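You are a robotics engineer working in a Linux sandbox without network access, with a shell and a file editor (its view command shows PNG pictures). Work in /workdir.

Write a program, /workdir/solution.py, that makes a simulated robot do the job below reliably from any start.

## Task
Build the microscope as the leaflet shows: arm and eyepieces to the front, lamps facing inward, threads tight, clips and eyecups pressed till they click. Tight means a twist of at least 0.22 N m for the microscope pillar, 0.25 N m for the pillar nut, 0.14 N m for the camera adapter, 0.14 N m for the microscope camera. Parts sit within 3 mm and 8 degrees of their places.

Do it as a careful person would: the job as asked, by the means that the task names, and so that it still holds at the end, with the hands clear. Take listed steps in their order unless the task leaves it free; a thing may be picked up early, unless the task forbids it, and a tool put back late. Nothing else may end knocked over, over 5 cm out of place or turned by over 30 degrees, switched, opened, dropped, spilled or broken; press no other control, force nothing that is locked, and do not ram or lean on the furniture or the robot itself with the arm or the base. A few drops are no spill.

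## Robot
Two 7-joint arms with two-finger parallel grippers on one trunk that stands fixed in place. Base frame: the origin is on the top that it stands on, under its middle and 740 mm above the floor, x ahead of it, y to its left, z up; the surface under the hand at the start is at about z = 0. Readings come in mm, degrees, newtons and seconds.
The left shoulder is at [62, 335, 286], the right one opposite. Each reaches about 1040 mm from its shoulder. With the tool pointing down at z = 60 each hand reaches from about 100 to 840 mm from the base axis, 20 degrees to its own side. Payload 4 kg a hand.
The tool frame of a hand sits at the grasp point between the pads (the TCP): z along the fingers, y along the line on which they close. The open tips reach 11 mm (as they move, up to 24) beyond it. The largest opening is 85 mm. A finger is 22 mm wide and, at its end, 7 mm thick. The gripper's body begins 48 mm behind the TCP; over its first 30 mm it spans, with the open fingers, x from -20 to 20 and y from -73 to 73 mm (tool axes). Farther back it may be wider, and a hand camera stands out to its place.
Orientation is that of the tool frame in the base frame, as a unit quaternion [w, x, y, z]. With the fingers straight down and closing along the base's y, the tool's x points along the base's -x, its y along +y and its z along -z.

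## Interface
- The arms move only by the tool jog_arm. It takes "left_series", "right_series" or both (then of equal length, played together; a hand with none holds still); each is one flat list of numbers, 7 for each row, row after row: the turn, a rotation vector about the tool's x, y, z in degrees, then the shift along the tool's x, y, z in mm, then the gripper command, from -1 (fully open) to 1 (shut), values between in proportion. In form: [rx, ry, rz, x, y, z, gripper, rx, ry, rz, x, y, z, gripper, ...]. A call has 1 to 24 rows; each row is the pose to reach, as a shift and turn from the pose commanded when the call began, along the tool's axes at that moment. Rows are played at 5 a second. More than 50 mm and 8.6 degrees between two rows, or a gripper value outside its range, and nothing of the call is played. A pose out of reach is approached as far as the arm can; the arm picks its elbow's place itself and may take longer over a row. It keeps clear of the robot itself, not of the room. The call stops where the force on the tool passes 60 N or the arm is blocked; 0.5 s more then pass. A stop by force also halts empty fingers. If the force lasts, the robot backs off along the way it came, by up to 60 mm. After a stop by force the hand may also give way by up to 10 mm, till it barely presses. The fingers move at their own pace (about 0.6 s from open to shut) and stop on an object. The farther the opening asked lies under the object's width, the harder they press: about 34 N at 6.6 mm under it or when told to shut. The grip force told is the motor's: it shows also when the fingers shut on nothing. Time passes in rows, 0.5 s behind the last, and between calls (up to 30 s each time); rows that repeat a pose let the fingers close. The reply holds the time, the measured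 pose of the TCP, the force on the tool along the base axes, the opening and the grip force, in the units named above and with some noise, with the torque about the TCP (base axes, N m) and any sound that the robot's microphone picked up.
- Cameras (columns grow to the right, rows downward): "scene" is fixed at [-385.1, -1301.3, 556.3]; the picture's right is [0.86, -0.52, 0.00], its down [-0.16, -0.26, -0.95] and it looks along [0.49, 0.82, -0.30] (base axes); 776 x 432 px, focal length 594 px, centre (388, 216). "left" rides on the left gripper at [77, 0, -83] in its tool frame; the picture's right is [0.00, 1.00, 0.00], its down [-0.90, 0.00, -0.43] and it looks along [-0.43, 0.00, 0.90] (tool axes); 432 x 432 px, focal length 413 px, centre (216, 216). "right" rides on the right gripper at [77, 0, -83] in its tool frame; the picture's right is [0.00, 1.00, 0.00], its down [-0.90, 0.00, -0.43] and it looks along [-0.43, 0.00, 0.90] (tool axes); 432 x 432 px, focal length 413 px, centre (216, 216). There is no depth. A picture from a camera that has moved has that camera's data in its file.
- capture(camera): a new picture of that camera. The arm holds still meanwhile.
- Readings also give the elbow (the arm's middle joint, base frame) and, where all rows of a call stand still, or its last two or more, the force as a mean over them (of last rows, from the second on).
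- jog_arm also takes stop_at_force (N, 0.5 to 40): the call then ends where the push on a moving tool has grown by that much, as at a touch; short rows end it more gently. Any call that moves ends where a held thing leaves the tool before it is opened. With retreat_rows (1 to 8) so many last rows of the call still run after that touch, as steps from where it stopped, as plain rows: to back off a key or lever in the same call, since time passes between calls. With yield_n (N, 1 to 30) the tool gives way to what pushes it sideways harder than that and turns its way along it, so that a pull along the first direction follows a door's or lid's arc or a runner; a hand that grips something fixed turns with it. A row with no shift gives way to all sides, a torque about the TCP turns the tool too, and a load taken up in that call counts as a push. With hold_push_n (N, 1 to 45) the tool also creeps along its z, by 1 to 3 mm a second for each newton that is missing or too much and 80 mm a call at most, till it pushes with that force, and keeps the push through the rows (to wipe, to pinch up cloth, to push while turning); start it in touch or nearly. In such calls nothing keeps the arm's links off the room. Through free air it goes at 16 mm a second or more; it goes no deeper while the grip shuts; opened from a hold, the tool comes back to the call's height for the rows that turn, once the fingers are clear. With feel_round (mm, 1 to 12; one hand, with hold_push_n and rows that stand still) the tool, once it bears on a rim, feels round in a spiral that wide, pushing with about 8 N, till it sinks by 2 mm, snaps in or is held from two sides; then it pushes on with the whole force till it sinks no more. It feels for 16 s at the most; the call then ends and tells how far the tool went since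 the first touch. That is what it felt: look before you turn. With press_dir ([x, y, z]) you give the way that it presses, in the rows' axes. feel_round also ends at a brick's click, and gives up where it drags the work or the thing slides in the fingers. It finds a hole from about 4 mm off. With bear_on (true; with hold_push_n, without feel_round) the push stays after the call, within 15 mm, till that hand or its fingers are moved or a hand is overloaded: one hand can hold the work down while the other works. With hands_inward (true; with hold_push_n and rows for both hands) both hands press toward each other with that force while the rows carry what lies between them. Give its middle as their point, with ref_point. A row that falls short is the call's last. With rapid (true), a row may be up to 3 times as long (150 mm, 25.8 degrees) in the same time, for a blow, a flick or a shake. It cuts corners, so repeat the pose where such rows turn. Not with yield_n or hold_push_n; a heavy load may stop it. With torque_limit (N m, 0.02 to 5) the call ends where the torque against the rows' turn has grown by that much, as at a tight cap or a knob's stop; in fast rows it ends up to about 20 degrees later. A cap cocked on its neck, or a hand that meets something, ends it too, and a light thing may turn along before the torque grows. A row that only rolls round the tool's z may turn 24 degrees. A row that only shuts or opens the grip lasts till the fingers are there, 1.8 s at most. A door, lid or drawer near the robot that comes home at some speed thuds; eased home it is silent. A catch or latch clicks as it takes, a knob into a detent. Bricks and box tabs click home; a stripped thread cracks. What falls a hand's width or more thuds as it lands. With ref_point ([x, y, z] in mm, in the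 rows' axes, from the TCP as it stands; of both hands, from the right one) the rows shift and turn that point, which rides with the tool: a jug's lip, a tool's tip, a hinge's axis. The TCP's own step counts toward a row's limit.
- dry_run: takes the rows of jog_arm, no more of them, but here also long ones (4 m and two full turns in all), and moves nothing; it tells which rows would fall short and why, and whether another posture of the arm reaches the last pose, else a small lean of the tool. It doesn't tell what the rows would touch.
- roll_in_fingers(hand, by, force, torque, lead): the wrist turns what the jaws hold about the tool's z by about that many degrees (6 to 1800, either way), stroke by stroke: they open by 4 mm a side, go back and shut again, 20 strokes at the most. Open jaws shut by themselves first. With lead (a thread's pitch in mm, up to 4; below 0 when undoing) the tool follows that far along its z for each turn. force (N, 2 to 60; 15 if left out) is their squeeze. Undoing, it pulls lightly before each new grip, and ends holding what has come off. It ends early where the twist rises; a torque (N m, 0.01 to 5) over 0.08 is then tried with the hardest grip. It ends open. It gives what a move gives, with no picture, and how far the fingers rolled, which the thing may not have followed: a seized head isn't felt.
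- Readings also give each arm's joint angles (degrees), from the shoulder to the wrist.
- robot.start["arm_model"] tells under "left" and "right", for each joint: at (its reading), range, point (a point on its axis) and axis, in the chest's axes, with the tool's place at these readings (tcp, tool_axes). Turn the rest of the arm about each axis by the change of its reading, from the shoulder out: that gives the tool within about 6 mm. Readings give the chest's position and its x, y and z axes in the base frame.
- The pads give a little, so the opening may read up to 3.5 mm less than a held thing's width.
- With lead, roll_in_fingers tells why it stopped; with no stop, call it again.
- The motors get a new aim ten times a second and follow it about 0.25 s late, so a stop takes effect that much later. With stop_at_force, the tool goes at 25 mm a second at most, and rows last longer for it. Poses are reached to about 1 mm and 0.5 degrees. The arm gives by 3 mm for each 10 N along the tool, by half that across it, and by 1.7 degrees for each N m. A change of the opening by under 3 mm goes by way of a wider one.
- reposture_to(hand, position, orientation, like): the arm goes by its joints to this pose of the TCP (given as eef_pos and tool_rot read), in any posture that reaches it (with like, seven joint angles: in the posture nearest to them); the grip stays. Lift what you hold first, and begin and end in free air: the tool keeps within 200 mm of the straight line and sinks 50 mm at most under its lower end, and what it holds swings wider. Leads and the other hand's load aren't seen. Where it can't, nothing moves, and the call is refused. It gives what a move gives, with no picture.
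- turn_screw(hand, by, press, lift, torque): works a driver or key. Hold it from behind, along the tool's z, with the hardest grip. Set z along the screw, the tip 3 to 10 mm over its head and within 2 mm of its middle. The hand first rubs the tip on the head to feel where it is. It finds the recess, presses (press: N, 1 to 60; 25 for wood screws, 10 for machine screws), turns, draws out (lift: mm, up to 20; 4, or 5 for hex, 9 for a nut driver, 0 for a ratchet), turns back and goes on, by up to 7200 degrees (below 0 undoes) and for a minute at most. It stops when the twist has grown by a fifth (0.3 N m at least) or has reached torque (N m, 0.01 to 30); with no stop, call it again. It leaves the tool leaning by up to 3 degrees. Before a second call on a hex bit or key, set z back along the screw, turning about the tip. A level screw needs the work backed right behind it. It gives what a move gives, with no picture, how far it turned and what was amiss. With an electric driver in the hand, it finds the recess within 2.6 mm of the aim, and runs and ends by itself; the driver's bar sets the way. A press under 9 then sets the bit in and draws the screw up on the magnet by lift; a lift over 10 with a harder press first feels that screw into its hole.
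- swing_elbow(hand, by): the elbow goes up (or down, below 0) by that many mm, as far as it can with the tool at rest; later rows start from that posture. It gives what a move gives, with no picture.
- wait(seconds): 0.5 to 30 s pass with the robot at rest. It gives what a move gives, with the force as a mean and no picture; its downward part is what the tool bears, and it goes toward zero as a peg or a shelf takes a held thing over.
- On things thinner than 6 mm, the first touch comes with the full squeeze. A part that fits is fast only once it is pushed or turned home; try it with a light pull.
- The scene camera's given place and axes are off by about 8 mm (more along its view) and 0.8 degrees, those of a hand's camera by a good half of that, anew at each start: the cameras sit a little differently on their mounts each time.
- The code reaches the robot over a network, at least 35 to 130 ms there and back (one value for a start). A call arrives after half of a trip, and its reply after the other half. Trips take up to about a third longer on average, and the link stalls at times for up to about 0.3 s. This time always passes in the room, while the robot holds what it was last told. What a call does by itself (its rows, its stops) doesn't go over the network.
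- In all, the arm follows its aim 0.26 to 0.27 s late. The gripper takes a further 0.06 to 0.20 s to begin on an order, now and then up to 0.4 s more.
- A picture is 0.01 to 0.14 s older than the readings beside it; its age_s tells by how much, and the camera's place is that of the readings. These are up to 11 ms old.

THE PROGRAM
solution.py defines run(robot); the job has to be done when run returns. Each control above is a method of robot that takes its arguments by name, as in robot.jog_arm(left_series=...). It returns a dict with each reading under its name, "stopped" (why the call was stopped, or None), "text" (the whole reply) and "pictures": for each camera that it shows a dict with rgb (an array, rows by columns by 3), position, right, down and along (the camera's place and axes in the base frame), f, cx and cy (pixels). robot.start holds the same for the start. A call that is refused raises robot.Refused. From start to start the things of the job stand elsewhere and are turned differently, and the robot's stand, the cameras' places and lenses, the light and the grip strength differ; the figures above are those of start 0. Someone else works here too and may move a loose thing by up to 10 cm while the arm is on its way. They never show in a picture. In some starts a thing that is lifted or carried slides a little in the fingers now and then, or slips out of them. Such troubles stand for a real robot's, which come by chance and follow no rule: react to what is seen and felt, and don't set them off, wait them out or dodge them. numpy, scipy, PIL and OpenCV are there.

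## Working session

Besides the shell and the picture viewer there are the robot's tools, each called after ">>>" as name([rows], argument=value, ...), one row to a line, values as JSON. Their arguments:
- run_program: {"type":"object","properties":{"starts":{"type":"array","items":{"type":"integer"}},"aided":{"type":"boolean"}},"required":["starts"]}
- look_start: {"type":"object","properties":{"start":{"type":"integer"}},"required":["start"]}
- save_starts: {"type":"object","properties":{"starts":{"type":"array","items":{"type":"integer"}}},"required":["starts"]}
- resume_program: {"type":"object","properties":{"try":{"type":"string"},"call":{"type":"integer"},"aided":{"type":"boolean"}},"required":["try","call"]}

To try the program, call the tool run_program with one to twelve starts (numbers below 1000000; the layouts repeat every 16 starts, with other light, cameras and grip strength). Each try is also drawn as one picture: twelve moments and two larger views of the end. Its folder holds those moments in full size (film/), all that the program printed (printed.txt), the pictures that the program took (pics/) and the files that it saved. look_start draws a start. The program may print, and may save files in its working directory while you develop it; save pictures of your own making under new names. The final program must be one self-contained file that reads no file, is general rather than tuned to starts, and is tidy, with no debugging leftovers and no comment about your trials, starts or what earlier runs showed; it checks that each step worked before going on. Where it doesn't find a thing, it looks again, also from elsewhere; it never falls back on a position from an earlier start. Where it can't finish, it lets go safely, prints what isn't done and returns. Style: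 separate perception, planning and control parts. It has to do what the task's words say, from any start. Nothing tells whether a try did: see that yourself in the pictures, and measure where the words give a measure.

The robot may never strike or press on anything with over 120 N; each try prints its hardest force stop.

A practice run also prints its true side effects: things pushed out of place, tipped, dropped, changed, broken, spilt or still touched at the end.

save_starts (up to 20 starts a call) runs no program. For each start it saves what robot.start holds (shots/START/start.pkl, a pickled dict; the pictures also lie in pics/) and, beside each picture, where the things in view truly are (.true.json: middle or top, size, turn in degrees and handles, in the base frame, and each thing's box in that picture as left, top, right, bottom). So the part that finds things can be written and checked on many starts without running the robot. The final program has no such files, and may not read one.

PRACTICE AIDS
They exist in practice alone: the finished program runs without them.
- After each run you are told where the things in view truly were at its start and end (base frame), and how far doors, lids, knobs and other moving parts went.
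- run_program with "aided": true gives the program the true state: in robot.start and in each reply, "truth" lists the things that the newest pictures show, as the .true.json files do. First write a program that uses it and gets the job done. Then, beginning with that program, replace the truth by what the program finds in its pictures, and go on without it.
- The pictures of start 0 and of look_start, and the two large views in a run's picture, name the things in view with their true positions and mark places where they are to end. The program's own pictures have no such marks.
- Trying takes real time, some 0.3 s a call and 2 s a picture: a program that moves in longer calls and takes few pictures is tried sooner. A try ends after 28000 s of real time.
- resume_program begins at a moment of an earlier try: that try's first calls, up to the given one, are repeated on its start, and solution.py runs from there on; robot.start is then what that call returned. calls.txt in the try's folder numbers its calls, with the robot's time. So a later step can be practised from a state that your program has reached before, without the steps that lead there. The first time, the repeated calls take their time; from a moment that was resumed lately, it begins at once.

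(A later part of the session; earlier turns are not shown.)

```bash
cd /workdir; cat src/60_control.py src/62_crew.py
```

```text
# ======================================================================
# Control
# ======================================================================

class Trouble(Exception):
    """Something didn't go as planned."""


def paced(poses, stride, swing):
    """Poses along a path, one for each row, that start and end gently."""
    costs = [max(distance / stride, angle / swing) for distance, angle in map(gap, poses, poses[1:])]
    marks = np.r_[0, np.cumsum(costs)] + 1e-9 * np.arange(len(poses))
    count = int(np.ceil(marks[-1] + (1.2 if marks[-1] > 1 else 0)))
    paces = np.minimum(np.minimum(np.arange(count), np.arange(count)[::-1]) * 0.6 + 0.4, 1)
    places = np.interp(np.cumsum(paces) / paces.sum() * marks[-1], marks, np.arange(len(poses)))
    return [between(poses[i], poses[i + 1], place - i) for place in places for i in [min(int(place), len(poses) - 2)]]


class Hand:
    """An arm with its gripper and its camera."""

    STIFFNESS = 6.7     # N for each mm across the tool

    def __init__(self, robot, readings, side):
        self.robot, self.readings, self.side = robot, readings, side
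        self.linkage = Linkage(robot.start, side)
        self.mount = inverse(self.pose) @ View(robot.start['pictures'][side], side).told
        self.mount_error = np.eye(4)
        self.command = -1.0
        self.heard = ''

    def read(self, name):
        return np.array(self.readings[f'{self.side}_{name}'], float)

    @property
    def pose(self):
        return make_pose(Rotation.from_quat(np.roll(self.read('tool_rot'), -1)).as_matrix(), self.read('eef_pos'))

    @property
    def width(self):
        return float(self.read('width'))

    @property
    def roll(self):
        return self.read('joint angles')[6] * self.linkage.signs[6]

    def call(self, control, **arguments):
        reply = getattr(self.robot, control)(**arguments)
        self.readings.update(reply)
        self.heard += str(reply.get('sound') or reply.get('heard') or '')
        return reply

    def series(self, moves):
        return {f'{self.side}_series': [float(value) for move in moves for value in (*np.roll(to_twist(move), 3), self.command)]}

    def play(self, poses, **options):
        """Plays a row for each pose; returns why the rows were stopped, or None."""
        origin = self.pose
        for first in range(0, len(poses), 23):
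            chunk = poses[first:first + 23]
            stopped = self.call('jog_arm', **self.series(inverse(origin) @ chunk), **options)['stopped']
            if stopped:
                return stopped
            origin = chunk[-1]
        return None

    def reaches(self, poses):
        """Whether the arm could go through some poses."""
        try:
            return 'fall short' not in self.robot.dry_run(**self.series(inverse(self.pose) @ poses))['text']
        except self.robot.Refused:
            return False

    def follow(self, poses, stride=46.0, **options):
        return self.play(paced(poses, stride, 8.0), **options)

    def glide(self, goal, stride=46.0, **options):
        return self.follow([self.pose, goal], stride, **options)

    def slide(self, vector, stride=46.0, **options):
        """Moves by a vector given in the base frame."""
        return self.glide(shift(*vector) @ self.pose, stride, **options)

    def twist(self, centre, degrees, pace, sink=0.0, **options):
        """Turns clockwise about the upright line through a point, and sinks meanwhile."""
        shares = np.linspace(0, 1, int(np.ceil(abs(degrees) / pace)) + 1)[1:]
        return self.play([shift(*centre[:2], -sink * share) @ turn('z', -degrees * share) @ shift(*-centre[:2]) @ self.pose
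                          for share in shares], **options)

    def press(self, direction, force):
        self.play([self.pose] * 4, hold_push_n=force, press_dir=(direction @ self.pose[:3, :3]).tolist())

    def rest(self):
        """Waits a moment, and returns the mean force on the tool."""
        self.call('wait', seconds=0.5)
        return self.read('mean force')

    def torque_about(self, centre):
        """The mean torque on the tool about the upright line through a point."""
        return np.mean([np.cross(self.pose[:3, 3] - centre, self.rest())[2] / 1000 + self.read('torque')[2] for _ in range(3)])

    def settle(self, goal, tolerance=0.4):
        """Trims the pose till it is at the goal."""
        self.rest()
        for _ in range(4):
            distance, angle = gap(self.pose, goal)
            if distance < tolerance and angle < 0.3:
                break
            self.glide(goal)

    def aim_fingers(self, width):
        """Sets the opening that the fingers take during the next move."""
        self.command = float(np.clip(1 - width / 42.5, -1, 1))

    def set_opening(self, width):
        self.aim_fingers(width)
        self.play([self.pose] * 2)
        for _ in range(4):
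            before = self.width
            self.rest()
            if abs(self.width - before) < 0.7:
                break

    def look(self, load=()):
        for _ in range(4):
            before = self.pose
            self.rest()
            if gap(before, self.pose)[0] < 0.5:
                break
        picture = self.robot.capture(camera=self.side)['pictures'][self.side]
        fingers = Body(Mesh([block(*box, DARK) for box in finger_boxes(self.width)]), self.pose)
        return View(picture, self.side, self.mount_error, [fingers, *load])

    def reposture(self, goal):
        rotation = np.roll(Rotation.from_matrix(goal[:3, :3]).as_quat(), 1)
        self.call('reposture_to', hand=self.side, position=goal[:3, 3].tolist(), orientation=rotation.tolist(),
                  like=(self.linkage.joints(goal) * self.linkage.signs).tolist())

    def raise_elbow(self):
        """Brings the elbow back up if it has swung aside."""
        joints = self.linkage.joints(self.pose)
        if joints is not None and np.linalg.norm(self.read('elbow') - self.linkage.elbow(joints)) > 60:
            self.call('swing_elbow', hand=self.side, by=300)


class Crew:
    """Both arms at the desk.  One moves and looks while the other waits out of its way."""

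    PARKS = {'left': (35, 330, 400, 0, 0, 0), 'right': (-80, 400, 380, 0, 0, 0)}

    def __init__(self, robot):
        readings, self.refusal = dict(robot.start), robot.Refused
        self.hands = {side: Hand(robot, readings, side) for side in self.PARKS}
        self.parks = {side: hand.linkage.pose(self.PARKS[side]) for side, hand in self.hands.items()}
        self.desk = Desk([hand.linkage.shoulder for hand in self.hands.values()])
        self.planner = Planner({side: hand.linkage for side, hand in self.hands.items()},
                               {side: hand.mount for side, hand in self.hands.items()})

    def other(self, hand):
        return self.hands['left' if hand.side == 'right' else 'right']

    def room(self, side, without=None, clutter=True):
        """What an arm must keep clear of."""
        other = self.other(self.hands[side])
        return Room([arm_cloud(other.linkage, self.parks[other.side]), self.desk.back_wall(),
                     self.desk.clutter[:None if clutter else 0], *(body.cloud for body in self.desk.things(without))])

    def rooms(self, without=None, clutter=True):
        return {side: self.room(side, without, clutter) for side in self.hands}

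    def route(self, hand, start, goal, load=(), without=None):
        boxes = np.vstack([hand_boxes(hand.width), *load])
        for clutter in (True, False):
            path = Router(hand.linkage, self.room(hand.side, without, clutter), boxes, start, goal).find()
            if path:
                return path
        raise Trouble('there is no clear way for the arm')

    def travel(self, hand, goal, load=()):
        """Takes a hand to a pose, over the things in between."""
        if goal is not self.parks[hand.side]:
            self.park(self.other(hand))
        for _ in range(2):
            stopped = hand.follow(self.route(hand, hand.pose, goal, load))
            if stopped:
                raise Trouble(f'the {hand.side} arm was stopped: {stopped}')
            hand.raise_elbow()
            distance, angle = gap(hand.pose, goal)
            if distance < 8 and angle < 4:
                return
            log('short', hand.side, distance, angle, hand.read('joint angles'), hand.readings['text'][-300:])  #DEV
        raise Trouble(f'the {hand.side} arm fell short of its goal')

    def park(self, hand):
        if gap(hand.pose, self.parks[hand.side])[0] > 20:
            self.travel(hand, self.parks[hand.side])

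    def get_ready(self):
        """Brings both arms to their waiting places with the elbows up, and notes how hard they grip."""
        for hand in self.hands.values():
            hand.slide((390 - hand.pose[2, 3]) * UP)
        forces = []
        for side in ('right', 'left'):
            hand = self.hands[side]
            try:
                hand.reposture(self.parks[side])
            except hand.robot.Refused:
                self.park(hand)
            hand.set_opening(0)
            forces.append(float(hand.read('finger_force')))
            hand.aim_fingers(85)
        self.planner.strength = min(forces)
        log('strength', forces)  #DEV

    def look_at(self, target, distance, slant, roll, sides=None):
        """A view of a target in a list, which is empty if no arm can take it."""
        target = np.array(target, float)
        options = [(*self.planner.viewpoint(side, self.room(side), target, distance, slant, roll), side)
                   for side in sides or self.hands]
        cost, pose, side = min(options, key=lambda option: option[0])
        if cost > 3:
            log('no viewpoint', target, distance, slant, roll, cost)  #DEV
            return []
        self.hands[side].aim_fingers(85)
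        try:
            self.travel(self.hands[side], pose)
        except Trouble as trouble:
            print(f'A look is left out: {trouble}.')
            return []
        return [self.hands[side].look()]

    def survey(self, offset=0):
        """Views of the whole desk, row by row, and of its front edge."""
        views = []
        for side, rows, edge in (('left', (290, 100, -90), [(50, -150)]),
                                 ('right', (-850, -660, -470, -280), [(50, 150), (0, -560)])):
            for number, y in enumerate(rows):
                way = 1 if number % 2 else -1
                for x, slant, roll in [(130, 22, -45), (330, 10, 0), (530, 0, 45)][::-way]:
                    views += self.look_at((x + offset / 3, y - offset, 0), 470, slant, roll * way, [side])
            for x, y in edge:
                views += self.look_at((x, y + offset / 3, 0), 470, 0, offset / 2, [side])
        return views

    def calibrate(self, views):
        errors = calibrate(views, {side: hand.mount_error for side, hand in self.hands.items()})
        for side, hand in self.hands.items():
            hand.mount_error = errors[side]
            log('mount', side, to_twist(errors[side]))  #DEV

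    def take_stock(self):
        """Finds the parts, and finds from close looks at the bare desk how the cameras sit."""
        views = self.survey()
        self.calibrate(views)
        self.desk.take_stock(views)
        log_parts(self.desk, views)  #DEV
        if self.desk.missing():
            views += self.survey(offset=80)
            self.calibrate(views)
            self.desk.take_stock(views)
            log_parts(self.desk, views)  #DEV
        for side in ('right', 'left'):
            for place in self.bare_places(side)[:4]:
                close = [view for roll in (-70, 0, 70) for view in self.look_at(place, 190, 25.5, roll, [side])]
                views += close
                if len(close) == 3:
                    break
        self.calibrate(views)

    def bare_places(self, side):
        """Free places of the desk, first those that an arm reaches with ease."""
        shoulder = self.hands[side].linkage.shoulder
        places = [np.r_[place, 0] for radius in (90, 60) for place in sorted(
            self.desk.free_places(radius), key=lambda place: abs(np.linalg.norm(place - shoulder[:2]) - 450))]
        room = self.room(side)
        return list(itertools.islice((place for place in places if all(
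            self.planner.viewpoint(side, room, place, 190, 25.5, roll)[0] < 1 for roll in (-70, 0, 70))), 4))

    def look_round(self, place, distance):
        """Views of a place from three sides."""
        target = np.r_[place[:2], 0]
        for slant in (20, 5, 35):
            views = [view for roll in (-70, 0, 70) for view in self.look_at(target, distance, slant, roll)]
            if len(views) > 1:
                break
        return views

    def find_missing(self):
        """Looks for the missing parts: round where they were last, then all over the desk."""
        desk = self.desk
        while desk.lost:
            place = desk.lost.pop()
            if desk.missing():
                views = self.look_round(place, 430)
                desk.review(views)
                desk.search_near(views, place, 220)
                log_parts(desk, views)  #DEV
        if desk.missing():
            views = self.survey(offset=40)
            desk.review(views)
            desk.take_stock(views)
            desk.lost.clear()
            log_parts(desk, views)  #DEV

    def inspect(self, part):
        """Takes a close look at a part that lies askew or was poorly seen, and finds it anew."""
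        views = self.look_round(part.middle, 260) or self.look_round(part.middle, 380)
        if len(views) > 1:
            self.desk.forget(part)
            self.desk.search_near(views, part.middle, 40 + part.mesh.radius)
            log_parts(self.desk, views, part.kind)  #DEV
            if self.desk.missing()[part.kind]:
                self.desk.mistakes.append(part)
                raise Trouble(f'the {part.kind} is not where it seemed to be')
            self.desk.lost.pop()
            part = [other for other in self.desk.parts if other.kind == part.kind][-1]
        return part
```

```bash
cd /workdir; cat src/64_fitter.py
```

```text
@dataclass
class Hold:
    """A part in a hand: its pose in the tool frame, and that pose as the hand's camera saw it last."""
    hand: Hand
    part: Part
    grasp: Grasp
    load: np.ndarray
    seen: np.ndarray = None

    @property
    def body(self):
        return Body(self.part.mesh, self.hand.pose @ self.load)

    @property
    def firm(self):
        return abs(self.hand.width - self.grasp.grip.width) < 4.5

    def tool_for(self, pose):
        return pose @ inverse(self.load)

    def height_over(self, goal):
        return (inverse(goal) @ self.body.pose)[2, 3]


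class Fitter:
    """Takes parts, carries them and sets them in their places."""

    SLOW, BRISK = 1.2, 5.0      # mm for each row, where a touch is and isn't expected
    PROBES = [(0, 0), *(radius * np.array([np.cos(angle), np.sin(angle)])
                        for radius, count in ((1.1, 6), (2.2, 12)) for angle in np.arange(count) * 2 * np.pi / count)]

    def __init__(self, crew):
        self.crew, self.desk, self.planner = crew, crew.desk, crew.planner
        self.hold = None
        self.tare = np.zeros(3)

    def first_workable(self, transfers, part, target=None):
        """The first of some transfers for which there are routes that the arm can follow."""
        for transfer in transfers[:10]:
            hand, grasp = self.crew.hands[transfer.side], transfer.grasp.pose
            self.crew.park(self.crew.other(hand))
            tool = part.pose @ grasp
            try:
                poses = [*spaced(self.crew.route(hand, hand.pose, tool @ shift(z=-STAND_OFF)), 9), tool]
                if target:
                    way = self.crew.route(hand, shift(z=40) @ tool, shift(*target.way) @ transfer.goal @ grasp, without=part)
                    poses += [*spaced(way, 9), transfer.goal @ grasp]
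            except Trouble:
                continue
            if hand.reaches(poses):
                log('plan', part.kind, transfer.side, transfer.grasp.tilt, transfer.grasp.azimuth, 'cost', transfer.cost)  #DEV
                return transfer
            log('not reached', transfer.side, transfer.grasp.tilt, transfer.grasp.azimuth, hand.robot.last_text)  #DEV
        return None

    def plan(self, part, target, tilts):
        """A transfer of a part, and whether it goes straight to the target or to a place in between."""
        source = Station(part.pose, 40 * UP)
        for clutter in (True, False):
            rooms = self.crew.rooms(part, clutter)
            direct = self.planner.transfers(part.kind, source, target, rooms, tilts)
            transfer = self.first_workable([option for option in direct if option.cost < 6], part, target)
            if transfer:
                return transfer, True
            places = self.desk.places_between(part, target.pose)
            relays = self.planner.relays(part.kind, source, target, rooms, places, tilts)
            if direct and relays and direct[0].cost < relays[0].cost + 2:
                relays = []
            for transfers, station in ((relays, source), (direct, target)):
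                transfer = self.first_workable(transfers, part, station)
                if transfer:
                    return transfer, transfers is direct
        raise Trouble(f'no hand can bring the {part.kind} to its place')

    def fetch(self, kind, target, tilts):
        """Takes a loose part of a kind so that it can be brought to the target; returns the pose to give it."""
        for _ in range(3):
            part = min((part for part in self.desk.loose() if part.kind == kind), default=None,
                       key=lambda part: (part.lean > 8, np.linalg.norm(part.middle - target.pose[:3, 3])))
            if part is None:
                raise Trouble(f'the {kind} is not to be seen')
            if part.lean > 8 or part.quality < Desk.LIKELY:
                part = self.crew.inspect(part)
            transfer, direct = self.plan(part, target, tilts)
            self.take(part, transfer)
            if direct:
                return transfer.goal
            self.put_down(transfer.goal)
        raise Trouble(f'the {kind} could not be handed on')

    def take(self, part, transfer):
        """Looks at a part once more, grips it and lifts it."""
        hand, grasp, expected = self.crew.hands[transfer.side], transfer.grasp, part.pose
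        hand.aim_fingers(85)
        self.crew.travel(hand, part.pose @ grasp.pose @ shift(z=-STAND_OFF))
        view = hand.look()
        self.desk.review([view], part)
        log('seen', part.kind, to_twist(inverse(expected) @ part.pose), part.quality, keep=(part, view))  #DEV
        if self.desk.lost or gap(expected, part.pose)[0] > 5:
            raise Trouble('a part has been moved')
        self.grip(hand, part, grasp)
        self.desk.held = part
        self.check_hold(hand.look())
        if hand.slide(40 * UP, self.BRISK, stop_at_force=WEIGHTS[part.kind] + 7):
            raise Trouble(f'the {part.kind} did not come up freely')
        self.require_hold()

    def grip(self, hand, part, grasp):
        """Comes in from the stand-off, ready to stop at a touch, and shuts the fingers on a part."""
        tool = part.pose @ grasp.pose
        nearest = max(apply(inverse(grasp.pose), part.mesh.cloud)[:, 2].min(), -40)
        before = tool @ shift(z=nearest - 29)
        hand.aim_fingers(grasp.opening)
        hand.glide(before, 20)
        hand.settle(before, 0.8)
        self.hold = Hold(hand, part, grasp, inverse(grasp.pose))
        if hand.glide(tool, self.BRISK, stop_at_force=6) and gap(hand.pose, tool)[0] > 2.5:
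            raise Trouble(f'the fingers met something on the way to the {part.kind}')
        hand.settle(tool)
        hand.set_opening(0)
        log('grip', hand.width, hand.read('finger_force'), hand.read('mean force'), to_twist(inverse(tool) @ hand.pose))  #DEV
        if not self.hold.firm:
            raise Trouble(f'the fingers missed the {part.kind}')
        centred = to_twist(inverse(hand.pose) @ tool) * [1, 0, 1, 0, 1, 0]
        self.hold.load = from_twist(centred) @ inverse(grasp.pose)

    def require_hold(self):
        if not self.hold.firm:
            raise Trouble(f'the {self.hold.part.kind} has slipped out of the fingers')

    def check_hold(self, view):
        """Notes from a view of the hand whether the part has slid in the fingers."""
        self.require_hold()
        hold, tool = self.hold, self.hold.hand.pose
        pivot = tool @ shift(*apply(hold.load, hold.grasp.contact))
        body = Body(hold.part.mesh, tool @ (hold.load if hold.seen is None else hold.seen))
        spin = 4 if hold.part.kind in ('clip', 'head') else 0
        same = fit_pose(body, [view], [0.7, 0.4, 0.7, 0.4, 0.8, 0.4], pivot=pivot, search=False)
        if hold.seen is None:
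            hold.seen = inverse(tool) @ same.pose
            log('in hand', to_twist(inverse(pivot) @ same.pose @ inverse(body.pose) @ pivot), same.support, keep=(Body(body.mesh, same.pose), view))  #DEV
            return
        slid = fit_pose(body, [view], [4, 0.3, 4, 0.3, 6, spin], pivot=pivot)
        best = slid if slid.support > same.support + 0.06 else same
        change = best.pose @ inverse(body.pose)
        distance, angle = gap(pivot, change @ pivot)
        log('in hand', to_twist(inverse(pivot) @ change @ pivot), same.support, slid.support, keep=(Body(body.mesh, best.pose), view))  #DEV
        if distance > 1.2 or angle > 1.5:
            print(f'The {hold.part.kind} has slid in the fingers by {distance:.0f} mm and {angle:.0f} degrees.')
            hold.load, hold.seen = inverse(tool) @ change @ tool @ hold.load, inverse(tool) @ best.pose

    def carry(self, pose):
        """Brings the held part to a pose, and returns a view from there."""
        hold = self.hold
        self.crew.travel(hold.hand, hold.tool_for(pose), [load_box(hold.part.mesh, hold.load)])
        view = hold.hand.look()
        self.check_hold(view)
        view.own_parts.append(hold.body)
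        return view

    def hover(self, pose):
        """Brings the held part exactly to a pose nearby."""
        hand, tool = self.hold.hand, self.hold.tool_for(pose)
        if hand.glide(tool, 12):
            raise Trouble(f'the {self.hold.part.kind} was stopped on its way')
        hand.settle(tool)

    def lower(self, goal, height, stride):
        """Lowers the held part along the goal's axis to a height over it; returns whether it met something."""
        hold = self.hold
        met = hold.hand.slide(goal[:3, 2] * (height - hold.height_over(goal)), stride, stop_at_force=3.5)
        self.require_hold()
        log('  lower', height, bool(met), to_twist(inverse(goal) @ hold.body.pose), hold.hand.heard)  #DEV
        return bool(met)

    def give_way(self, goal):
        """Moves along with what pushes the held part sideways; returns whether there was such a push."""
        hand, axis = self.hold.hand, goal[:3, 2]
        force = hand.rest() - self.tare
        sideways = force - axis * (force @ axis)
        log('  force', force @ goal[:3, :3], 'at', to_twist(inverse(goal) @ self.hold.body.pose), hand.heard)  #DEV
        if np.linalg.norm(sideways) < 1.8:
            return False
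        hand.slide(sideways / hand.STIFFNESS + 0.2 * unit(sideways))
        return True

    def enter(self, goal, mouth, rest):
        """Feels for the opening at a height over the goal, till the held part is in it."""
        hold, margin, highest = self.hold, min(2.5, 0.55 * (mouth - rest)), -np.inf
        for offset in self.PROBES:
            self.hover(goal @ shift(*offset, mouth + 3))
            self.tare = hold.hand.rest()
            for _ in range(3):
                if not self.lower(goal, max(mouth - 5, rest - 2.5), self.SLOW):
                    return
                highest = max(highest, hold.height_over(goal))
                if hold.height_over(goal) < max(mouth, highest) - margin:
                    return
                hold.hand.press(-goal[:3, 2], 5)
                if not self.give_way(goal) and hold.height_over(goal) > max(mouth, highest) - margin:
                    break
            hold.hand.slide(goal[:3, 2] * (mouth + 3 - hold.height_over(goal)))
        raise Trouble(f'the {hold.part.kind} does not find its opening')

    def seat(self, goal, rest):
        """Lowers the held part down its guide till it bears at a height over the goal."""
        hold, jams = self.hold, 0
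        while jams < 8:
            self.give_way(goal)
            height = hold.height_over(goal)
            if height < rest - 6:
                break
            near_seat = height < rest + 6
            if self.lower(goal, *((min(height, rest) - 3, self.SLOW) if near_seat else (max(height - 45, rest + 4), self.BRISK))):
                hold.hand.press(-goal[:3, 2], 4 + jams)
                if not self.give_way(goal) and hold.height_over(goal) < rest + 2.5:
                    return
                jams += 1
        raise Trouble(f'the {hold.part.kind} does not come to its seat')

    def click(self, goal):
        """Presses the held part ever harder till it clicks."""
        hand = self.hold.hand
        for force in (6, 8, 10, 12, 15, 18):
            if 'snap' in hand.heard or 'click' in hand.heard:
                return
            hand.press(-goal[:3, 2], force)
            self.give_way(goal)
        raise Trouble(f'the {self.hold.part.kind} does not click')

    def let_go(self):
        """Eases off, opens the fingers and draws back; returns a view from there."""
        hand, opening = self.hold.hand, self.hold.grasp.opening
        push = (hand.rest() - self.tare) @ -hand.pose[:3, 2]
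        if push > 3:
            hand.glide(hand.pose @ shift(z=-0.3 * (push - 2)))
        hand.set_opening(max(opening, hand.width))
        self.hold = self.desk.held = None
        hand.glide(hand.pose @ shift(z=-STAND_OFF), 20)
        hand.set_opening(85)
        return hand.look()

    def put_down(self, pose):
        """Stands the held part on the desk."""
        hold = self.hold
        self.carry(shift(z=35) @ pose)
        self.hover(shift(z=5) @ pose)
        self.tare = hold.hand.rest()
        hold.hand.slide(-12 * UP, self.SLOW, stop_at_force=3)
        hold.part.pose = pose
        self.desk.review([self.let_go()], hold.part)

    def set_aside(self):
        """Draws the held part out of where it is, and stands it on a free place."""
        hold = self.hold
        self.let_go()

    def regrip(self, centre, height, back):
        """Opens the fingers, turns back about a thread and grips again at a height."""
        hand, grasp = self.hold.hand, self.hold.grasp
        hand.slide(0.3 * max(hand.read('ft_force')[2] - self.tare[2], 0) * UP)
        hand.set_opening(85 if SYMMETRY[self.hold.part.kind] else grasp.opening)
        hand.twist(centre, -back, 12)
        hand.settle(make_pose(hand.pose[:3, :3], [*centre[:2], height]))
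        hand.set_opening(0)
        self.require_hold()

    def tighten(self, centre, torque, push=0):
        """Turns on slowly till the twist has reached a torque or grows no more; returns the twist reached."""
        hand = self.hold.hand
        stopped = hand.twist(centre, 21, 1.5, torque_limit=torque, **({'hold_push_n': push} if push else {}))
        reached = hand.torque_about(centre)
        log('  tighten', bool(stopped), reached, hand.read('mean force'), hand.pose[:3, 3] - centre, hand.heard)  #DEV
        return torque if stopped else reached

    def screw(self, thread):
        """Runs the held part down its thread and tightens it; returns the twist reached."""
        hand = self.hold.hand
        centre, top, turned = self.hold.body.pose[:3, 3], hand.pose[2, 3], 0.0
        while turned < 360 * (thread.start / thread.pitch + 2):
            before = hand.pose
            stopped = hand.twist(centre, max(90 - hand.roll, 8), 8, torque_limit=0.1, hold_push_n=thread.push)
            turned += wrap(heading(before[:3, 0]) - heading(hand.pose[:3, 0]) - 90) + 90
            log('  stroke', round(turned), bool(stopped), hand.pose[2, 3] - top, hand.read('ft_force'), hand.read('torque'), hand.pose[:2, 3] - centre[:2], hand.heard)  #DEV
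            height = top - min(turned / 360 * thread.pitch, thread.start)
            centre[:2] += 0.5 * (hand.read('ft_force') - self.tare)[:2] / hand.STIFFNESS
            self.regrip(centre, height, 90 * round((hand.roll + (0 if stopped else 90)) / 90))
            centre[:2] += 0.5 * (hand.read('mean force') - self.tare)[:2] / hand.STIFFNESS
            if stopped:
                reached = self.tighten(centre, thread.wanted, thread.last_push)
                if reached > 0.09:
                    return reached
                turned += 21
        raise Trouble(f'the {self.hold.part.kind} does not get tight')


def spaced(poses, count):
    return [poses[i] for i in np.unique(np.linspace(0, len(poses) - 1, count).astype(int))]
```

```bash
cd /workdir; cat src/70_job.py; cat mk.py overlay.py
```

```text
# ======================================================================
# The job
# ======================================================================

class Job:
    """Follows the leaflet."""

    ATTEMPTS = 8
    PILLAR_TWIST, PILLAR_GIVE = 0.5, 12.0       # N m that the pillar is to end with; degrees for each N m

    def __init__(self, robot):
        self.crew = Crew(robot)
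        self.desk, self.planner, self.fitter = self.crew.desk, self.crew.planner, Fitter(self.crew)
        self.twists = {}

    def tasks(self):
        """The name of each thing to do, and how to do it."""
        for step in STEPS:
            yield f'fit the {step.name}', partial(self.build, step)
            if step.name == 'pillar':
                yield 'tighten the pillar', self.tighten_pillar
            if step.name == 'pillar nut':
                yield 'turn the arm to the front', self.square_arm
        yield 'tighten the pillar nut again', self.tighten_nut
        yield 'turn the head to the front', self.square_head

    def run(self):
        tasks = list(self.tasks())
        try:
            if not resume(self, tasks):  #DEV
              self.crew.get_ready(); self.crew.take_stock()  #DEV
            #PROD self.crew.get_ready()
            #PROD self.crew.take_stock()
            while tasks:
                checkpoint(self, tasks)  #DEV
                self.insist(*tasks[0])
                tasks.pop(0)
        except (Trouble, self.crew.refusal) as trouble:
            print(f'Giving up: {trouble}. Not done: {", ".join(name for name, _ in tasks)}.')
        self.clear_away()
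        if not tasks:
            print('The microscope is built.')

    def insist(self, name, task):
        for attempt in range(self.ATTEMPTS):
            try:
                if attempt:
                    self.free_hand()
                if attempt or self.desk.lost:
                    self.crew.find_missing()
                return task()
            except (Trouble, self.crew.refusal) as trouble:
                print(f'Trying to {name}: {trouble}.')
                log('TROUBLE', trouble); fail_fast(self)  #DEV
        raise Trouble(f'could not {name}')

    def clear_away(self):
        for action in (self.free_hand, *(partial(self.crew.park, hand) for hand in self.crew.hands.values())):
            try:
                action()
            except (Trouble, self.crew.refusal) as trouble:
                print(f'Clearing away: {trouble}.')

    def free_hand(self):
        """Ends a hold that a trouble has left: notes a part that has fallen, sets down one that is carried."""
        fitter, hold = self.fitter, self.fitter.hold
        if hold is None:
            return
        hold.hand.rest()
        if self.desk.held is None:
            fitter.let_go()
        elif not hold.firm:
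            hold.part.pose = hold.body.pose
            self.desk.forget(hold.part)
            fitter.hold = self.desk.held = None
            hold.hand.glide(hold.hand.pose @ shift(z=-40), 20)
        else:
            fitter.set_aside()

    def seat_of(self, step):
        """Where a part is to go.  The arm is set a little short, by as much as the pillar will still turn."""
        short = self.PILLAR_GIVE * max(self.PILLAR_TWIST - self.twists['pillar'], 0) if step.kind == 'arm' else 0
        return self.desk.built[step.onto].pose @ turn('z', short) @ step.seat

    def build(self, step):
        fitter, thread = self.fitter, step.thread
        seat = self.seat_of(step)
        goal = fitter.fetch(step.kind, Station(seat, seat[:3, 2] * (step.depth + 15)), (0,) if thread else TILTS)
        spin = inverse(seat) @ goal
        views = [fitter.carry(goal @ shift(z=step.depth + height)) for height in (65, 30)]
        self.locate(step.onto, views)
        goal, mouth, rest = self.seat_of(step) @ spin, step.depth - step.lead, thread.start if thread else 0
        fitter.hold.hand.heard = ''
        fitter.hover(goal @ shift(z=step.depth + 3))
        if step.lead and fitter.lower(goal, mouth + 3, fitter.BRISK):
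            raise Trouble(f'the {step.kind} met something above its place')
        fitter.enter(goal, mouth, rest)
        fitter.seat(goal, rest)
        if step.click:
            fitter.click(goal)
        if thread:
            self.twists[step.name] = fitter.screw(thread)
        part = fitter.hold.part
        part.pose = self.seat_of(step)
        self.desk.built[step.name] = part
        self.verify(step, fitter.let_go())

    def locate(self, name, views):
        """Corrects the place of a built part from views, by way of the nearest part that shows it well."""
        desk, onto = self.desk, {step.name: step.onto for step in STEPS}
        while desk.built[name].kind not in ('base', 'pillar', 'arm', 'zoom', 'head'):
            name = onto[name]
        for name in ('base', name) if name == 'pillar' else (name,):
            part = desk.built[name]
            spread = [1.5, 1.5, 0, 0, 0, {'base': 1, 'arm': 2, 'head': 6}.get(part.kind, 0)]
            fit = fit_pose(part, views, spread, [other for other in desk.built.values() if other is not part], part.pose)
            log('locate', name, to_twist(inverse(part.pose) @ fit.pose), fit.support, round(fit.length), keep=(Body(part.mesh, fit.pose), *views))  #DEV
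            if fit.support > 0.3 and fit.length > 150:
                desk.move_built(name, fit.pose)

    def verify(self, step, view):
        """Checks in a view that a part has stayed in its seat."""
        part = self.desk.built[step.name]
        others = [other for other in self.desk.built.values() if other is not part]
        fit = fit_pose(part, [view], [1, 1, 2, 0.5, 0.5, 3 * bool(SYMMETRY[part.kind])], others, part.pose)
        log('after', to_twist(inverse(part.pose) @ fit.pose), fit.support, round(fit.length), keep=(Body(part.mesh, fit.pose), view))  #DEV

    def hold_built(self, name, grip, tilts):
        """Takes hold of a built part, after a look at it; returns whether a hand could."""
        part = self.desk.built[name]
        for clutter in (True, False):
            options = self.planner.holds(part.kind, part.pose, grip, tilts, self.crew.rooms(part, clutter))
            choice = self.fitter.first_workable(options, part)
            if choice:
                hand = self.crew.hands[choice.side]
                hand.aim_fingers(85)
                self.crew.travel(hand, part.pose @ choice.grasp.pose @ shift(z=-STAND_OFF))
                self.locate(name if part.kind != 'nut' else 'pillar', [hand.look()])
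                self.fitter.tare = hand.rest()
                self.fitter.grip(hand, part, choice.grasp)
                return True
        return False

    def tighten_pillar(self):
        """Tightens the pillar by its wide foot, where the fingers have more leverage than on its shaft."""
        if self.hold_built('pillar', PILLAR_FOOT, (45, -45, 55, -55, 70, -70)):
            centre = self.desk.built['pillar'].pose[:3, 3]
            self.fitter.give_way(np.eye(4))
            self.twists['pillar'] = max(self.twists['pillar'], self.fitter.tighten(centre, 0.4))
            self.fitter.let_go()

    def tighten_nut(self):
        if self.hold_built('pillar nut', GRIPS['nut'][0], (0, 15, -15, 25, -25)):
            self.fitter.give_way(np.eye(4))
            self.fitter.tighten(self.desk.built['pillar nut'].pose[:3, 3], 0.35)
            self.fitter.let_go()

    def skew_of(self, name):
        """How far a built part is turned from the base's front, counterclockwise."""
        return wrap(heading(self.desk.built[name].pose[:3, 0]) - heading(self.desk.built['base'].pose[:3, 0]))

    def measure_skew(self, name):
        views = [view for roll in (-50, 50) for view in self.crew.look_at(self.desk.built[name].middle, 330, 12, roll)]
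        for part in ('base', 'focus arm', name):
            self.locate(part, views)
        log('skew', name, self.skew_of(name))  #DEV
        return self.skew_of(name)

    def square_arm(self):
        skew = self.measure_skew('focus arm')
        if abs(skew) > 0.8 and self.hold_built('focus arm', GRIPS['arm'][0], (0, 15, -15)):
            hand, centre = self.fitter.hold.hand, self.desk.built['pillar'].pose[:3, 3]
            for _ in range(6):
                hand.twist(centre, np.clip(skew, -1, 1), 0.5)
                log('  lever', hand.torque_about(centre), hand.read('mean force'), hand.heard)  #DEV
                skew -= np.clip(skew, -1, 1)
            self.fitter.let_go()
            self.measure_skew('focus arm')

    def square_head(self):
        skew = self.measure_skew('viewing head')


def run(robot):
    robot = Watched(robot)  #DEV
    Job(robot).run()
"""mk.py [final] [resume=path] [stop=text] [fails=n] [extra.py]"""
import sys,glob,re
opt=dict(a.split('=',1) for a in sys.argv[1:] if '=' in a)
src=''.join(open(f).read() for f in sorted(glob.glob('/workdir/src/*.py')))
if 'final' in sys.argv:
    src=''.join(l.replace('#PROD ','') for l in src.splitlines(True) if not l.rstrip().endswith('#DEV'))
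else:
    src+=f"\nRESUME={opt.get('resume')!r}; STOP_AT={opt.get('stop')!r}; MAX_FAILS={opt.get('fails',99)}\n"+open('/workdir/overlay.py').read()
    src+=''.join(open(a).read() for a in sys.argv[1:] if a.endswith('.py'))
compile(src,'solution.py','exec'); open('/workdir/solution.py','w').write(src); print(len(src.splitlines()),'lines')
import pickle as _pk, os as _os, time as _time
np.set_printoptions(precision=2,suppress=True,linewidth=200)
class Watched:
    me=None
    def __init__(s,r): s.r=r; s.n=0; s.start=r.start; s.Refused=r.Refused; s.t=r.start.get('time',0); s.last_text=''; Watched.me=s; s.kept=0; s.t0=_time.time()
    def __getattr__(s,k):
        f=getattr(s.r,k)
        def g(**a):
            s.n+=1; r=f(**a); s.t=r.get('time',s.t); s.last_text=r['text'][-260:]
            if r.get('stopped') and not any(o in a for o in('stop_at_force','torque_limit')): _out('  STOPPED',k,r['stopped'])
            snd=r.get('sound') or r.get('heard')
            if snd: _out('  SOUND',snd)
            return r
        return g
def _fmt(a): return '%.2f'%a if isinstance(a,(float,np.floating)) else str(a)
def _out(*a):
    w=Watched.me
    with open('log.txt','a') as f: f.write('%4d %6.0f '%(w.n,w.t)+' '.join(map(_fmt,a))+'\n')
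def _draw(body,v,size=300):
    o=Outline(body,v)
    if not len(o.index): return np.zeros((size,size,3),np.uint8)
    c=(o.pixels.min(0)+o.pixels.max(0))/2; r=np.ptp(o.pixels,axis=0).max()/2+14; k=size/2/r
    im=cv2.warpAffine(v.rgb[...,::-1].copy(),np.array([[k,0,size/2-k*c[0]],[0,k,size/2-k*c[1]]]),(size,size),flags=cv2.INTER_CUBIC)
    im=(255*(im/255)**.75).astype(np.uint8)
    for p,ff in zip((o.pixels-c)*k+size/2,o.nearest(np.zeros(len(o.index)),1.0)[1]): cv2.circle(im,(int(p[0]*16),int(p[1]*16)),11,(0,255,0) if ff>.3 else (0,0,255),-1,cv2.LINE_AA,4)
    return im
def _kind(mesh): return next((k for k,m in MESHES.items() if m is mesh),None)
def _pack(v):
    own=[(_kind(b.mesh),b.pose,None if _kind(b.mesh) else 2*float(np.abs(b.mesh.quads[:12,:,1]).min())) for b in v.own_parts]
    return dict(jpg=cv2.imencode('.png',v.rgb)[1],told=v.told,pose=v.pose,f=v.focal,side=v.camera,own=own)
def log(*a,keep=None):
    w=Watched.me
    if keep:
        name='k%04d_%d'%(w.n,w.kept); w.kept+=1; a=(*a,name); _os.makedirs('keep',exist_ok=True)
        cv2.imwrite(f'keep/{name}.jpg',np.hstack([_draw(keep[0],v) for v in keep[1:]]))
        _pk.dump(dict(kind=_kind(keep[0].mesh),pose=keep[0].pose,views=[_pack(v) for v in keep[1:]],built=[(n,p.kind,p.pose) for n,p in w.job.desk.built.items()]),open(f'keep/{name}.pkl','wb'))
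    _out(*a)
def log_parts(desk,views,kind=None):
    w=Watched.me; _os.makedirs('keep',exist_ok=True)
    _pk.dump(dict(views=[_pack(v) for v in views],parts=[(p.kind,p.pose,p.quality) for p in desk.parts],racks=[(r.mesh is LAMP_RACK,r.pose) for r in desk.racks]),open('keep/s%04d.pkl'%w.n,'wb'))
    _out('parts; missing',list(desk.missing()),'racks',len(desk.racks),'cpu %.0f'%_time.process_time(),' | '.join('%s %d,%d,%.0f L%d q%.2f'%(p.kind,*p.pose[:3,3],p.lean,p.quality) for p in desk.loose() if kind in(None,p.kind)))
def checkpoint(job,tasks):
    w=Watched.me; d=job.desk; _out('=====',tasks[0][0],'real %.0f cpu %.0f'%(_time.time()-w.t0,_time.process_time())); _os.makedirs('state',exist_ok=True)
    _pk.dump(dict(n=w.n,left=[t[0] for t in tasks],parts=[(p.kind,p.pose,p.quality) for p in d.parts],built={k:d.parts.index(p) for k,p in d.built.items()},racks=[(r.mesh is LAMP_RACK,r.pose) for r in d.racks],
      clutter=d.clutter,covered=d.covered,twists=job.twists,strength=job.planner.strength,hands={k:(h.command,h.mount_error,h.mount) for k,h in job.crew.hands.items()},
      rd={k:v for k,v in job.crew.hands['left'].readings.items() if k not in('pictures','truth')}),open('state/%04d.pkl'%w.n,'wb'))
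    if STOP_AT and STOP_AT in tasks[0][0]: raise Trouble('dev stop')
_State=_pk.load(open(RESUME,'rb')) if RESUME else None
if _State:
    _Hand_init=Hand.__init__
    def _init(s,robot,readings,side):
        for k,v in _State['rd'].items(): readings.setdefault(k,v)
        robot.start=dict(robot.start,arm_model=_State['rd']['arm_model'],**{'chest position':_State['rd']['chest position']})
        s.robot,s.readings,s.side,s.heard=robot,readings,side,''; s.linkage=Linkage(robot.start,side); s.command,s.mount_error,s.mount=_State['hands'][side]
    Hand.__init__=_init
def resume(job,tasks):
    w=Watched.me; w.job=job; S=_State
    if not S: return False
    d=job.desk; w.n=S['n']; d.parts=[Part(MESHES[k],p,k,q) for k,p,q in S['parts']]; d.built={k:d.parts[i] for k,i in S['built'].items()}
    d.racks=[Body(LAMP_RACK if a else DISC_RACK,p) for a,p in S['racks']]; d.clutter,d.covered=S['clutter'],S['covered']; job.twists=S['twists']; job.planner.strength=S['strength']
    while tasks[0][0]!=S['left'][0]: tasks.pop(0)
    return True
def fail_fast(job):
    w=Watched.me; w.fails=w.__dict__.get('fails',0)+1
    if w.fails>MAX_FAILS: job.free_hand=job.clear_away=lambda:None; raise Trouble('dev: too many troubles')
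_print=print
def print(*a):
    _print(*a); _out('PRINT',*a)
```

```bash
cd /workdir; tail -n 40 runs/029_start18/log.txt | cut -c1-420; echo; tail -n 70 runs/029_start31/log.txt | cut -c1-260
```

```text
   8     24 strength [25.7, 27.6]
  94    145 mount left [ 3.4  -2.18 -9.08  0.04  0.25  0.19]
  94    145 mount right [-3.17 -0.71 10.43  0.15  0.13  0.32]
  94    145 parts; missing [] racks 2 cpu 63 clip 278,198,6 L0 q0.89 | clip 275,156,6 L0 q0.89 | head 326,-188,-0 L0 q0.78 | disc 265,267,12 L0 q0.79 | lamp 504,277,3 L3 q0.72 | zoom 148,75,-0 L0 q0.70 | nut 173,237,0 L0 q0.75 | lamp 434,279,3 L3 q0.69 | sleeve 484,-242,-0 L0 q0.68 | arm 447,151,0 L0 q0.63 | eyepiece 145,-170,0 L0 q0.69 | adapter 326,-339,-0 L0 q0.63 | camera 410,-360,-0 L0 q0.61 | eyepiece 244,-192,
 118    216 mount left [ 3.36 -2.39 -9.08  0.04  0.25  0.19]
 118    216 mount right [-3.12 -0.73 10.43  0.15  0.13  0.32]
 118    216 ===== fit the stage disc real 272 cpu 77
 120    232 plan disc right 0 30 cost 0.38
 125    245 seen disc [-0.37 -0.14 -0.    0.   -0.    0.  ] 0.65 k0125_0
 133    256 grip 57.20 33.3 [-0.05  0.18 -0.05] [-0.11  0.18 -0.36 -0.25  0.05  0.09]
 135    257 in hand [-0.54 -0.6   0.41  0.45  0.52 -0.  ] 0.57 k0135_1
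 137    262   STOPPED jog_arm stopped in row 8 (right hand): the held thing left the tool; the commanded pose is now the measured one
 137    262 PRINT Trying to fit the stage disc: the right arm was stopped: stopped in row 8 (right hand): the held thing left the tool; the commanded pose is now the measured one.
 137    262 TROUBLE the right arm was stopped: stopped in row 8 (right hand): the held thing left the tool; the commanded pose is now the measured one
 151    289 parts; missing [] racks 2 cpu 95 clip 278,198,6 L0 q0.89 | clip 275,156,6 L0 q0.89 | head 326,-188,-0 L0 q0.78 | lamp 504,277,3 L3 q0.72 | zoom 148,75,-0 L0 q0.70 | nut 173,237,0 L0 q0.75 | lamp 434,279,3 L3 q0.69 | sleeve 484,-242,-0 L0 q0.68 | arm 447,151,0 L0 q0.63 | eyepiece 145,-170,0 L0 q0.69 | adapter 326,-339,-0 L0 q0.63 | camera 410,-360,-0 L0 q0.61 | eyepiece 244,-192,-0 L0 q0.63 | eyecup 227,-3
 162    318 parts; missing [] racks 2 cpu 105 disc 320,-9,23 L177 q0.61
 162    318 PRINT Trying to fit the stage disc: no hand can bring the disc to its place.
 162    318 TROUBLE no hand can bring the disc to its place
 172    363 parts; missing [] racks 2 cpu 204 disc 320,-10,23 L177 q0.62
 172    363 PRINT Trying to fit the stage disc: no hand can bring the disc to its place.
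 172    363 TROUBLE no hand can bring the disc to its place
 172    363 PRINT Giving up: dev: too many troubles. Not done: fit the stage disc, fit the first clip, fit the second clip, fit the first lamp, fit the second lamp, fit the pillar, tighten the pillar, fit the riser sleeve, fit the focus arm, fit the collar, fit the pillar nut, turn the arm to the front, fit the zoom body, fit the viewing head, fit the relay lens, fit the camera adapter, fit the camera, fit the first 

 370    537   lower 4 True [ 8.42 -0.9  15.14 -0.15  0.01 -0.19] 
 372    539   force [ 2.64 -0.31  7.99] at [ 8.69 -0.67 14.64 -0.03 -0.07 -0.33] 
 374    541   force [2.28 0.41 8.07] at [ 8.7  -0.77 14.64 -0.03 -0.07 -0.33] 
 376    543   lower 4 True [ 9.59 -0.64 13.94 -0.03 -0.07 -0.33] 
 378    546   force [6.7  0.5  5.97] at [11.09 -0.72 11.14 -0.27 -0.07 -0.06] 
 380    548   force [3.65 1.03 3.09] at [11.45 -0.75 10.65 -0.21  0.19  0.04] 
 382    550   lower 4 True [11.8  -0.64 10.55 -0.21  0.03  0.04] 
 384    552   force [ 5.76 -0.45  9.11] at [12.58 -0.63  9.04 -0.01 -0.16 -0.08] 
 386    554   force [ 5.06 -0.14  8.02] at [12.56 -0.55  9.04 -0.03 -0.14  0.  ] 
 388    556   lower 4 True [14.23 -0.57  6.73 -0.01 -0.32 -0.08] 
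 390    558   force [ 5.62 -0.74 10.47] at [14.41 -0.58  5.24 -0.15  0.01 -0.19] 
 391    559 PRINT Trying to fit the first lamp: the lamp does not come to its seat.
 391    559 TROUBLE the lamp does not come to its seat
 402    571 plan lamp left 25 180 cost 1.85
 406    576 seen lamp [ 0.  0.  0.  0. -0.  0.] 0.67 k0406_23
 406    576 PRINT Trying to fit the first lamp: a part has been moved.
 406    576 TROUBLE a part has been moved
 417    593 parts; missing ['lamp'] racks 2 cpu 131 head 352,-187,-0 L0 q0.78 | zoom 94,-163,-0 L0 q0.69 | lamp 425,328,3 L3 q0.69 | arm 447,148,0 L0 q0.63 | nut 125,212,0 L0 q0.72 | eyepiece 204,-305,-0 L0 q0.69 | camera 253,-391,-0 L0 q0.66 | pillar 177,-67,
 453    653 short left 8.52 0.30 [-2.4  0.9 35.3 93.  -0.6 86.2  2.4]  85.2
right_finger_force: 0.1
right_joint angles: [-47.1, 14.0, 43.6, 84.7, -9.6, 85.2, 10.4]
right_elbow: [125.1, -411.0, 692.5]
left joints allow a turn about the tool's z of: [170.0, -170.0]
chest position: [-0.0, -0.1, 285.8]
chest axes: [[1.0, 0.0001, 0.0], [-0.0001, 1.0, 0.0], [0.0, 0.0, 1.0]]
 504    727 parts; missing ['lamp'] racks 1 cpu 201 head 352,-187,-0 L0 q0.78 | zoom 94,-163,-0 L0 q0.69 | lamp 425,328,3 L3 q0.69 | arm 447,148,0 L0 q0.63 | nut 125,212,0 L0 q0.72 | eyepiece 204,-305,-0 L0 q0.69 | camera 253,-391,-0 L0 q0.66 | pillar 177,-67,
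 506    759 plan lamp left 15 180 cost 1.45
 510    764 seen lamp [ 0.66  0.11 -0.08  0.34  0.41  0.24] 0.62 k0510_24
 519    777 grip 15.90 20.4 [-0.05 -0.25  0.13] [0.03 0.16 0.03 0.12 0.03 0.26]
 521    778 in hand [ 0.3   0.17  0.35 -0.09  0.13  0.03] 0.28 k0521_25
 525    785 in hand [-3.27 -0.24  3.06 -0.06  0.03  0.  ] 0.46 0.60 k0525_26
 525    785 PRINT The lamp has slid in the fingers by 4 mm and 0 degrees.
 528    787 in hand [-0.23 -0.18  0.11  0.01 -0.11 -0.02] 0.57 0.58 k0528_27
 528    787 locate base [-0.15  0.66 -0.    0.   -0.   -0.03] 0.63 2710 k0528_28
 542    801   lower 17.00 True [-0.71  0.88 23.24 -0.27  0.45  0.14] 
 544    803   force [-1.55  0.13  2.97] at [-0.76  0.88 22.42 -0.28  0.61  0.14] 
 553    812   lower 17.00 True [ 0.73 -1.42 24.39 -0.09 -0.04  0.08] 
 555    814   force [-0.27 -0.57  0.96] at [ 0.71 -1.35 23.86 -0.02  0.21  0.09] 
 564    822   lower 17.00 True [ 0.02 -0.47 23.95 -0.01  0.38  0.01] 
 566    825   force [ 0.33 -1.31  1.16] at [-0.68  0.91 22.83 -0.03  0.54  0.17] 
 575    834   lower 17.00 True [-1.89  0.49 21.97 -0.1   0.12  0.08] 
 577    836   force [-1.84  0.03  1.99] at [-2.57  0.94 19.86 -0.04  0.21  0.25] 
 579    839   lower 17.00 True [-3.44  1.15 18.98 -0.18  0.04  0.07] 
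 580    840   force [-1.65 -0.12  0.21] at [-3.21  1.92 19.26 -0.02  0.21  0.09] 
 581    841   lower 4 True [-3.54  1.93 19.17 -0.1   0.12  0.08] 
 583    843   force [-2.82 -0.39  2.44] at [-3.51  1.8  18.26 -0.04  0.21  0.25] 
 585    845   force [-2.33  0.11  1.7 ] at [-3.4   1.71 17.96 -0.02  0.21  0.09] 
 587    847   lower 4 True [-4.12  1.51 17.07 -0.1   0.12  0.08] 
 589    850   force [-0.32 -0.73  3.59] at [-3.99  2.06 16.89  0.07 -0.03  0.11] 
 590    850   force [ 0.16 -0.73  3.58] at [-3.8   2.17 16.89  0.07 -0.03  0.11] 
 591    852   lower 4 True [-3.61  2.1  17.3  -0.02 -0.13  0.17] 
 593    854   force [ 0.46 -1.15  4.59] at [-3.52  2.3  17.2  -0.02 -0.13  0.17] 
 594    855   force [ 0.65 -1.45  4.31] at [-3.42  2.3  17.2  -0.02 -0.13  0.17] 
 595    856   lower 4 True [-3.47  2.2  17.18 -0.01  0.05  0.09] 
 597    859   force [ 0.3  -1.67  6.31] at [-3.12  2.21 17.1  -0.02 -0.13  0.17] 
 598    860   force [ 0.72 -1.61  6.52] at [-3.04  2.14 17.11 -0.1  -0.21  0.16] 
 599    861   lower 4 True [-3.24  2.23 17.11 -0.1  -0.21  0.16] 
 601    863   force [ 0.87 -0.63  6.  ] at [-2.48  1.91 16.73  0.08 -0.36  0.02] 
 602    864   force [ 0.72 -0.9   6.05] at [-2.48  1.81 16.73  0.08 -0.36  0.02] 
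 603    866   lower 4 True [-2.63  1.86 16.81 -0.08 -0.21  0.  ] 
 605    868   force [ 1.61 -2.09  8.4 ] at [-2.61  1.88 16.74 -0.18 -0.45  0.15] 
 607    870   force [ 0.9  -1.05  8.53] at [-2.38  1.91 16.63  0.06 -0.36  0.19] 
 608    871   lower 4 True [-2.55  1.63 16.72  0.   -0.29  0.01] 
 610    874   force [ 2.07 -1.18  8.09] at [-2.36  1.83 16.56 -0.01 -0.61  0.18] 
 612    875   force [ 0.55 -1.03  8.43] at [-2.18  1.82 16.53  0.06 -0.36  0.19] 
 613    876   lower 4 True [-2.14  1.49 16.86  0.15 -0.6   0.2 ] 
 615    879   force [ 1.83 -1.79  9.9 ] at [-2.21  1.89 16.54 -0.14 -0.45 -0.17] 
 616    880 PRINT Trying to fit the first lamp: the lamp does not come to its seat.
 616    880 TROUBLE the lamp does not come to its seat
 616    880 PRINT Giving up: dev: too many troubles. Not done: fit the first lamp, fit the second lamp, fit the pillar, tighten the pillar, fit the riser sleeve, fit the focus arm, fit the collar, fit the pillar nut, turn the arm to the front, fit the zoom bod
```

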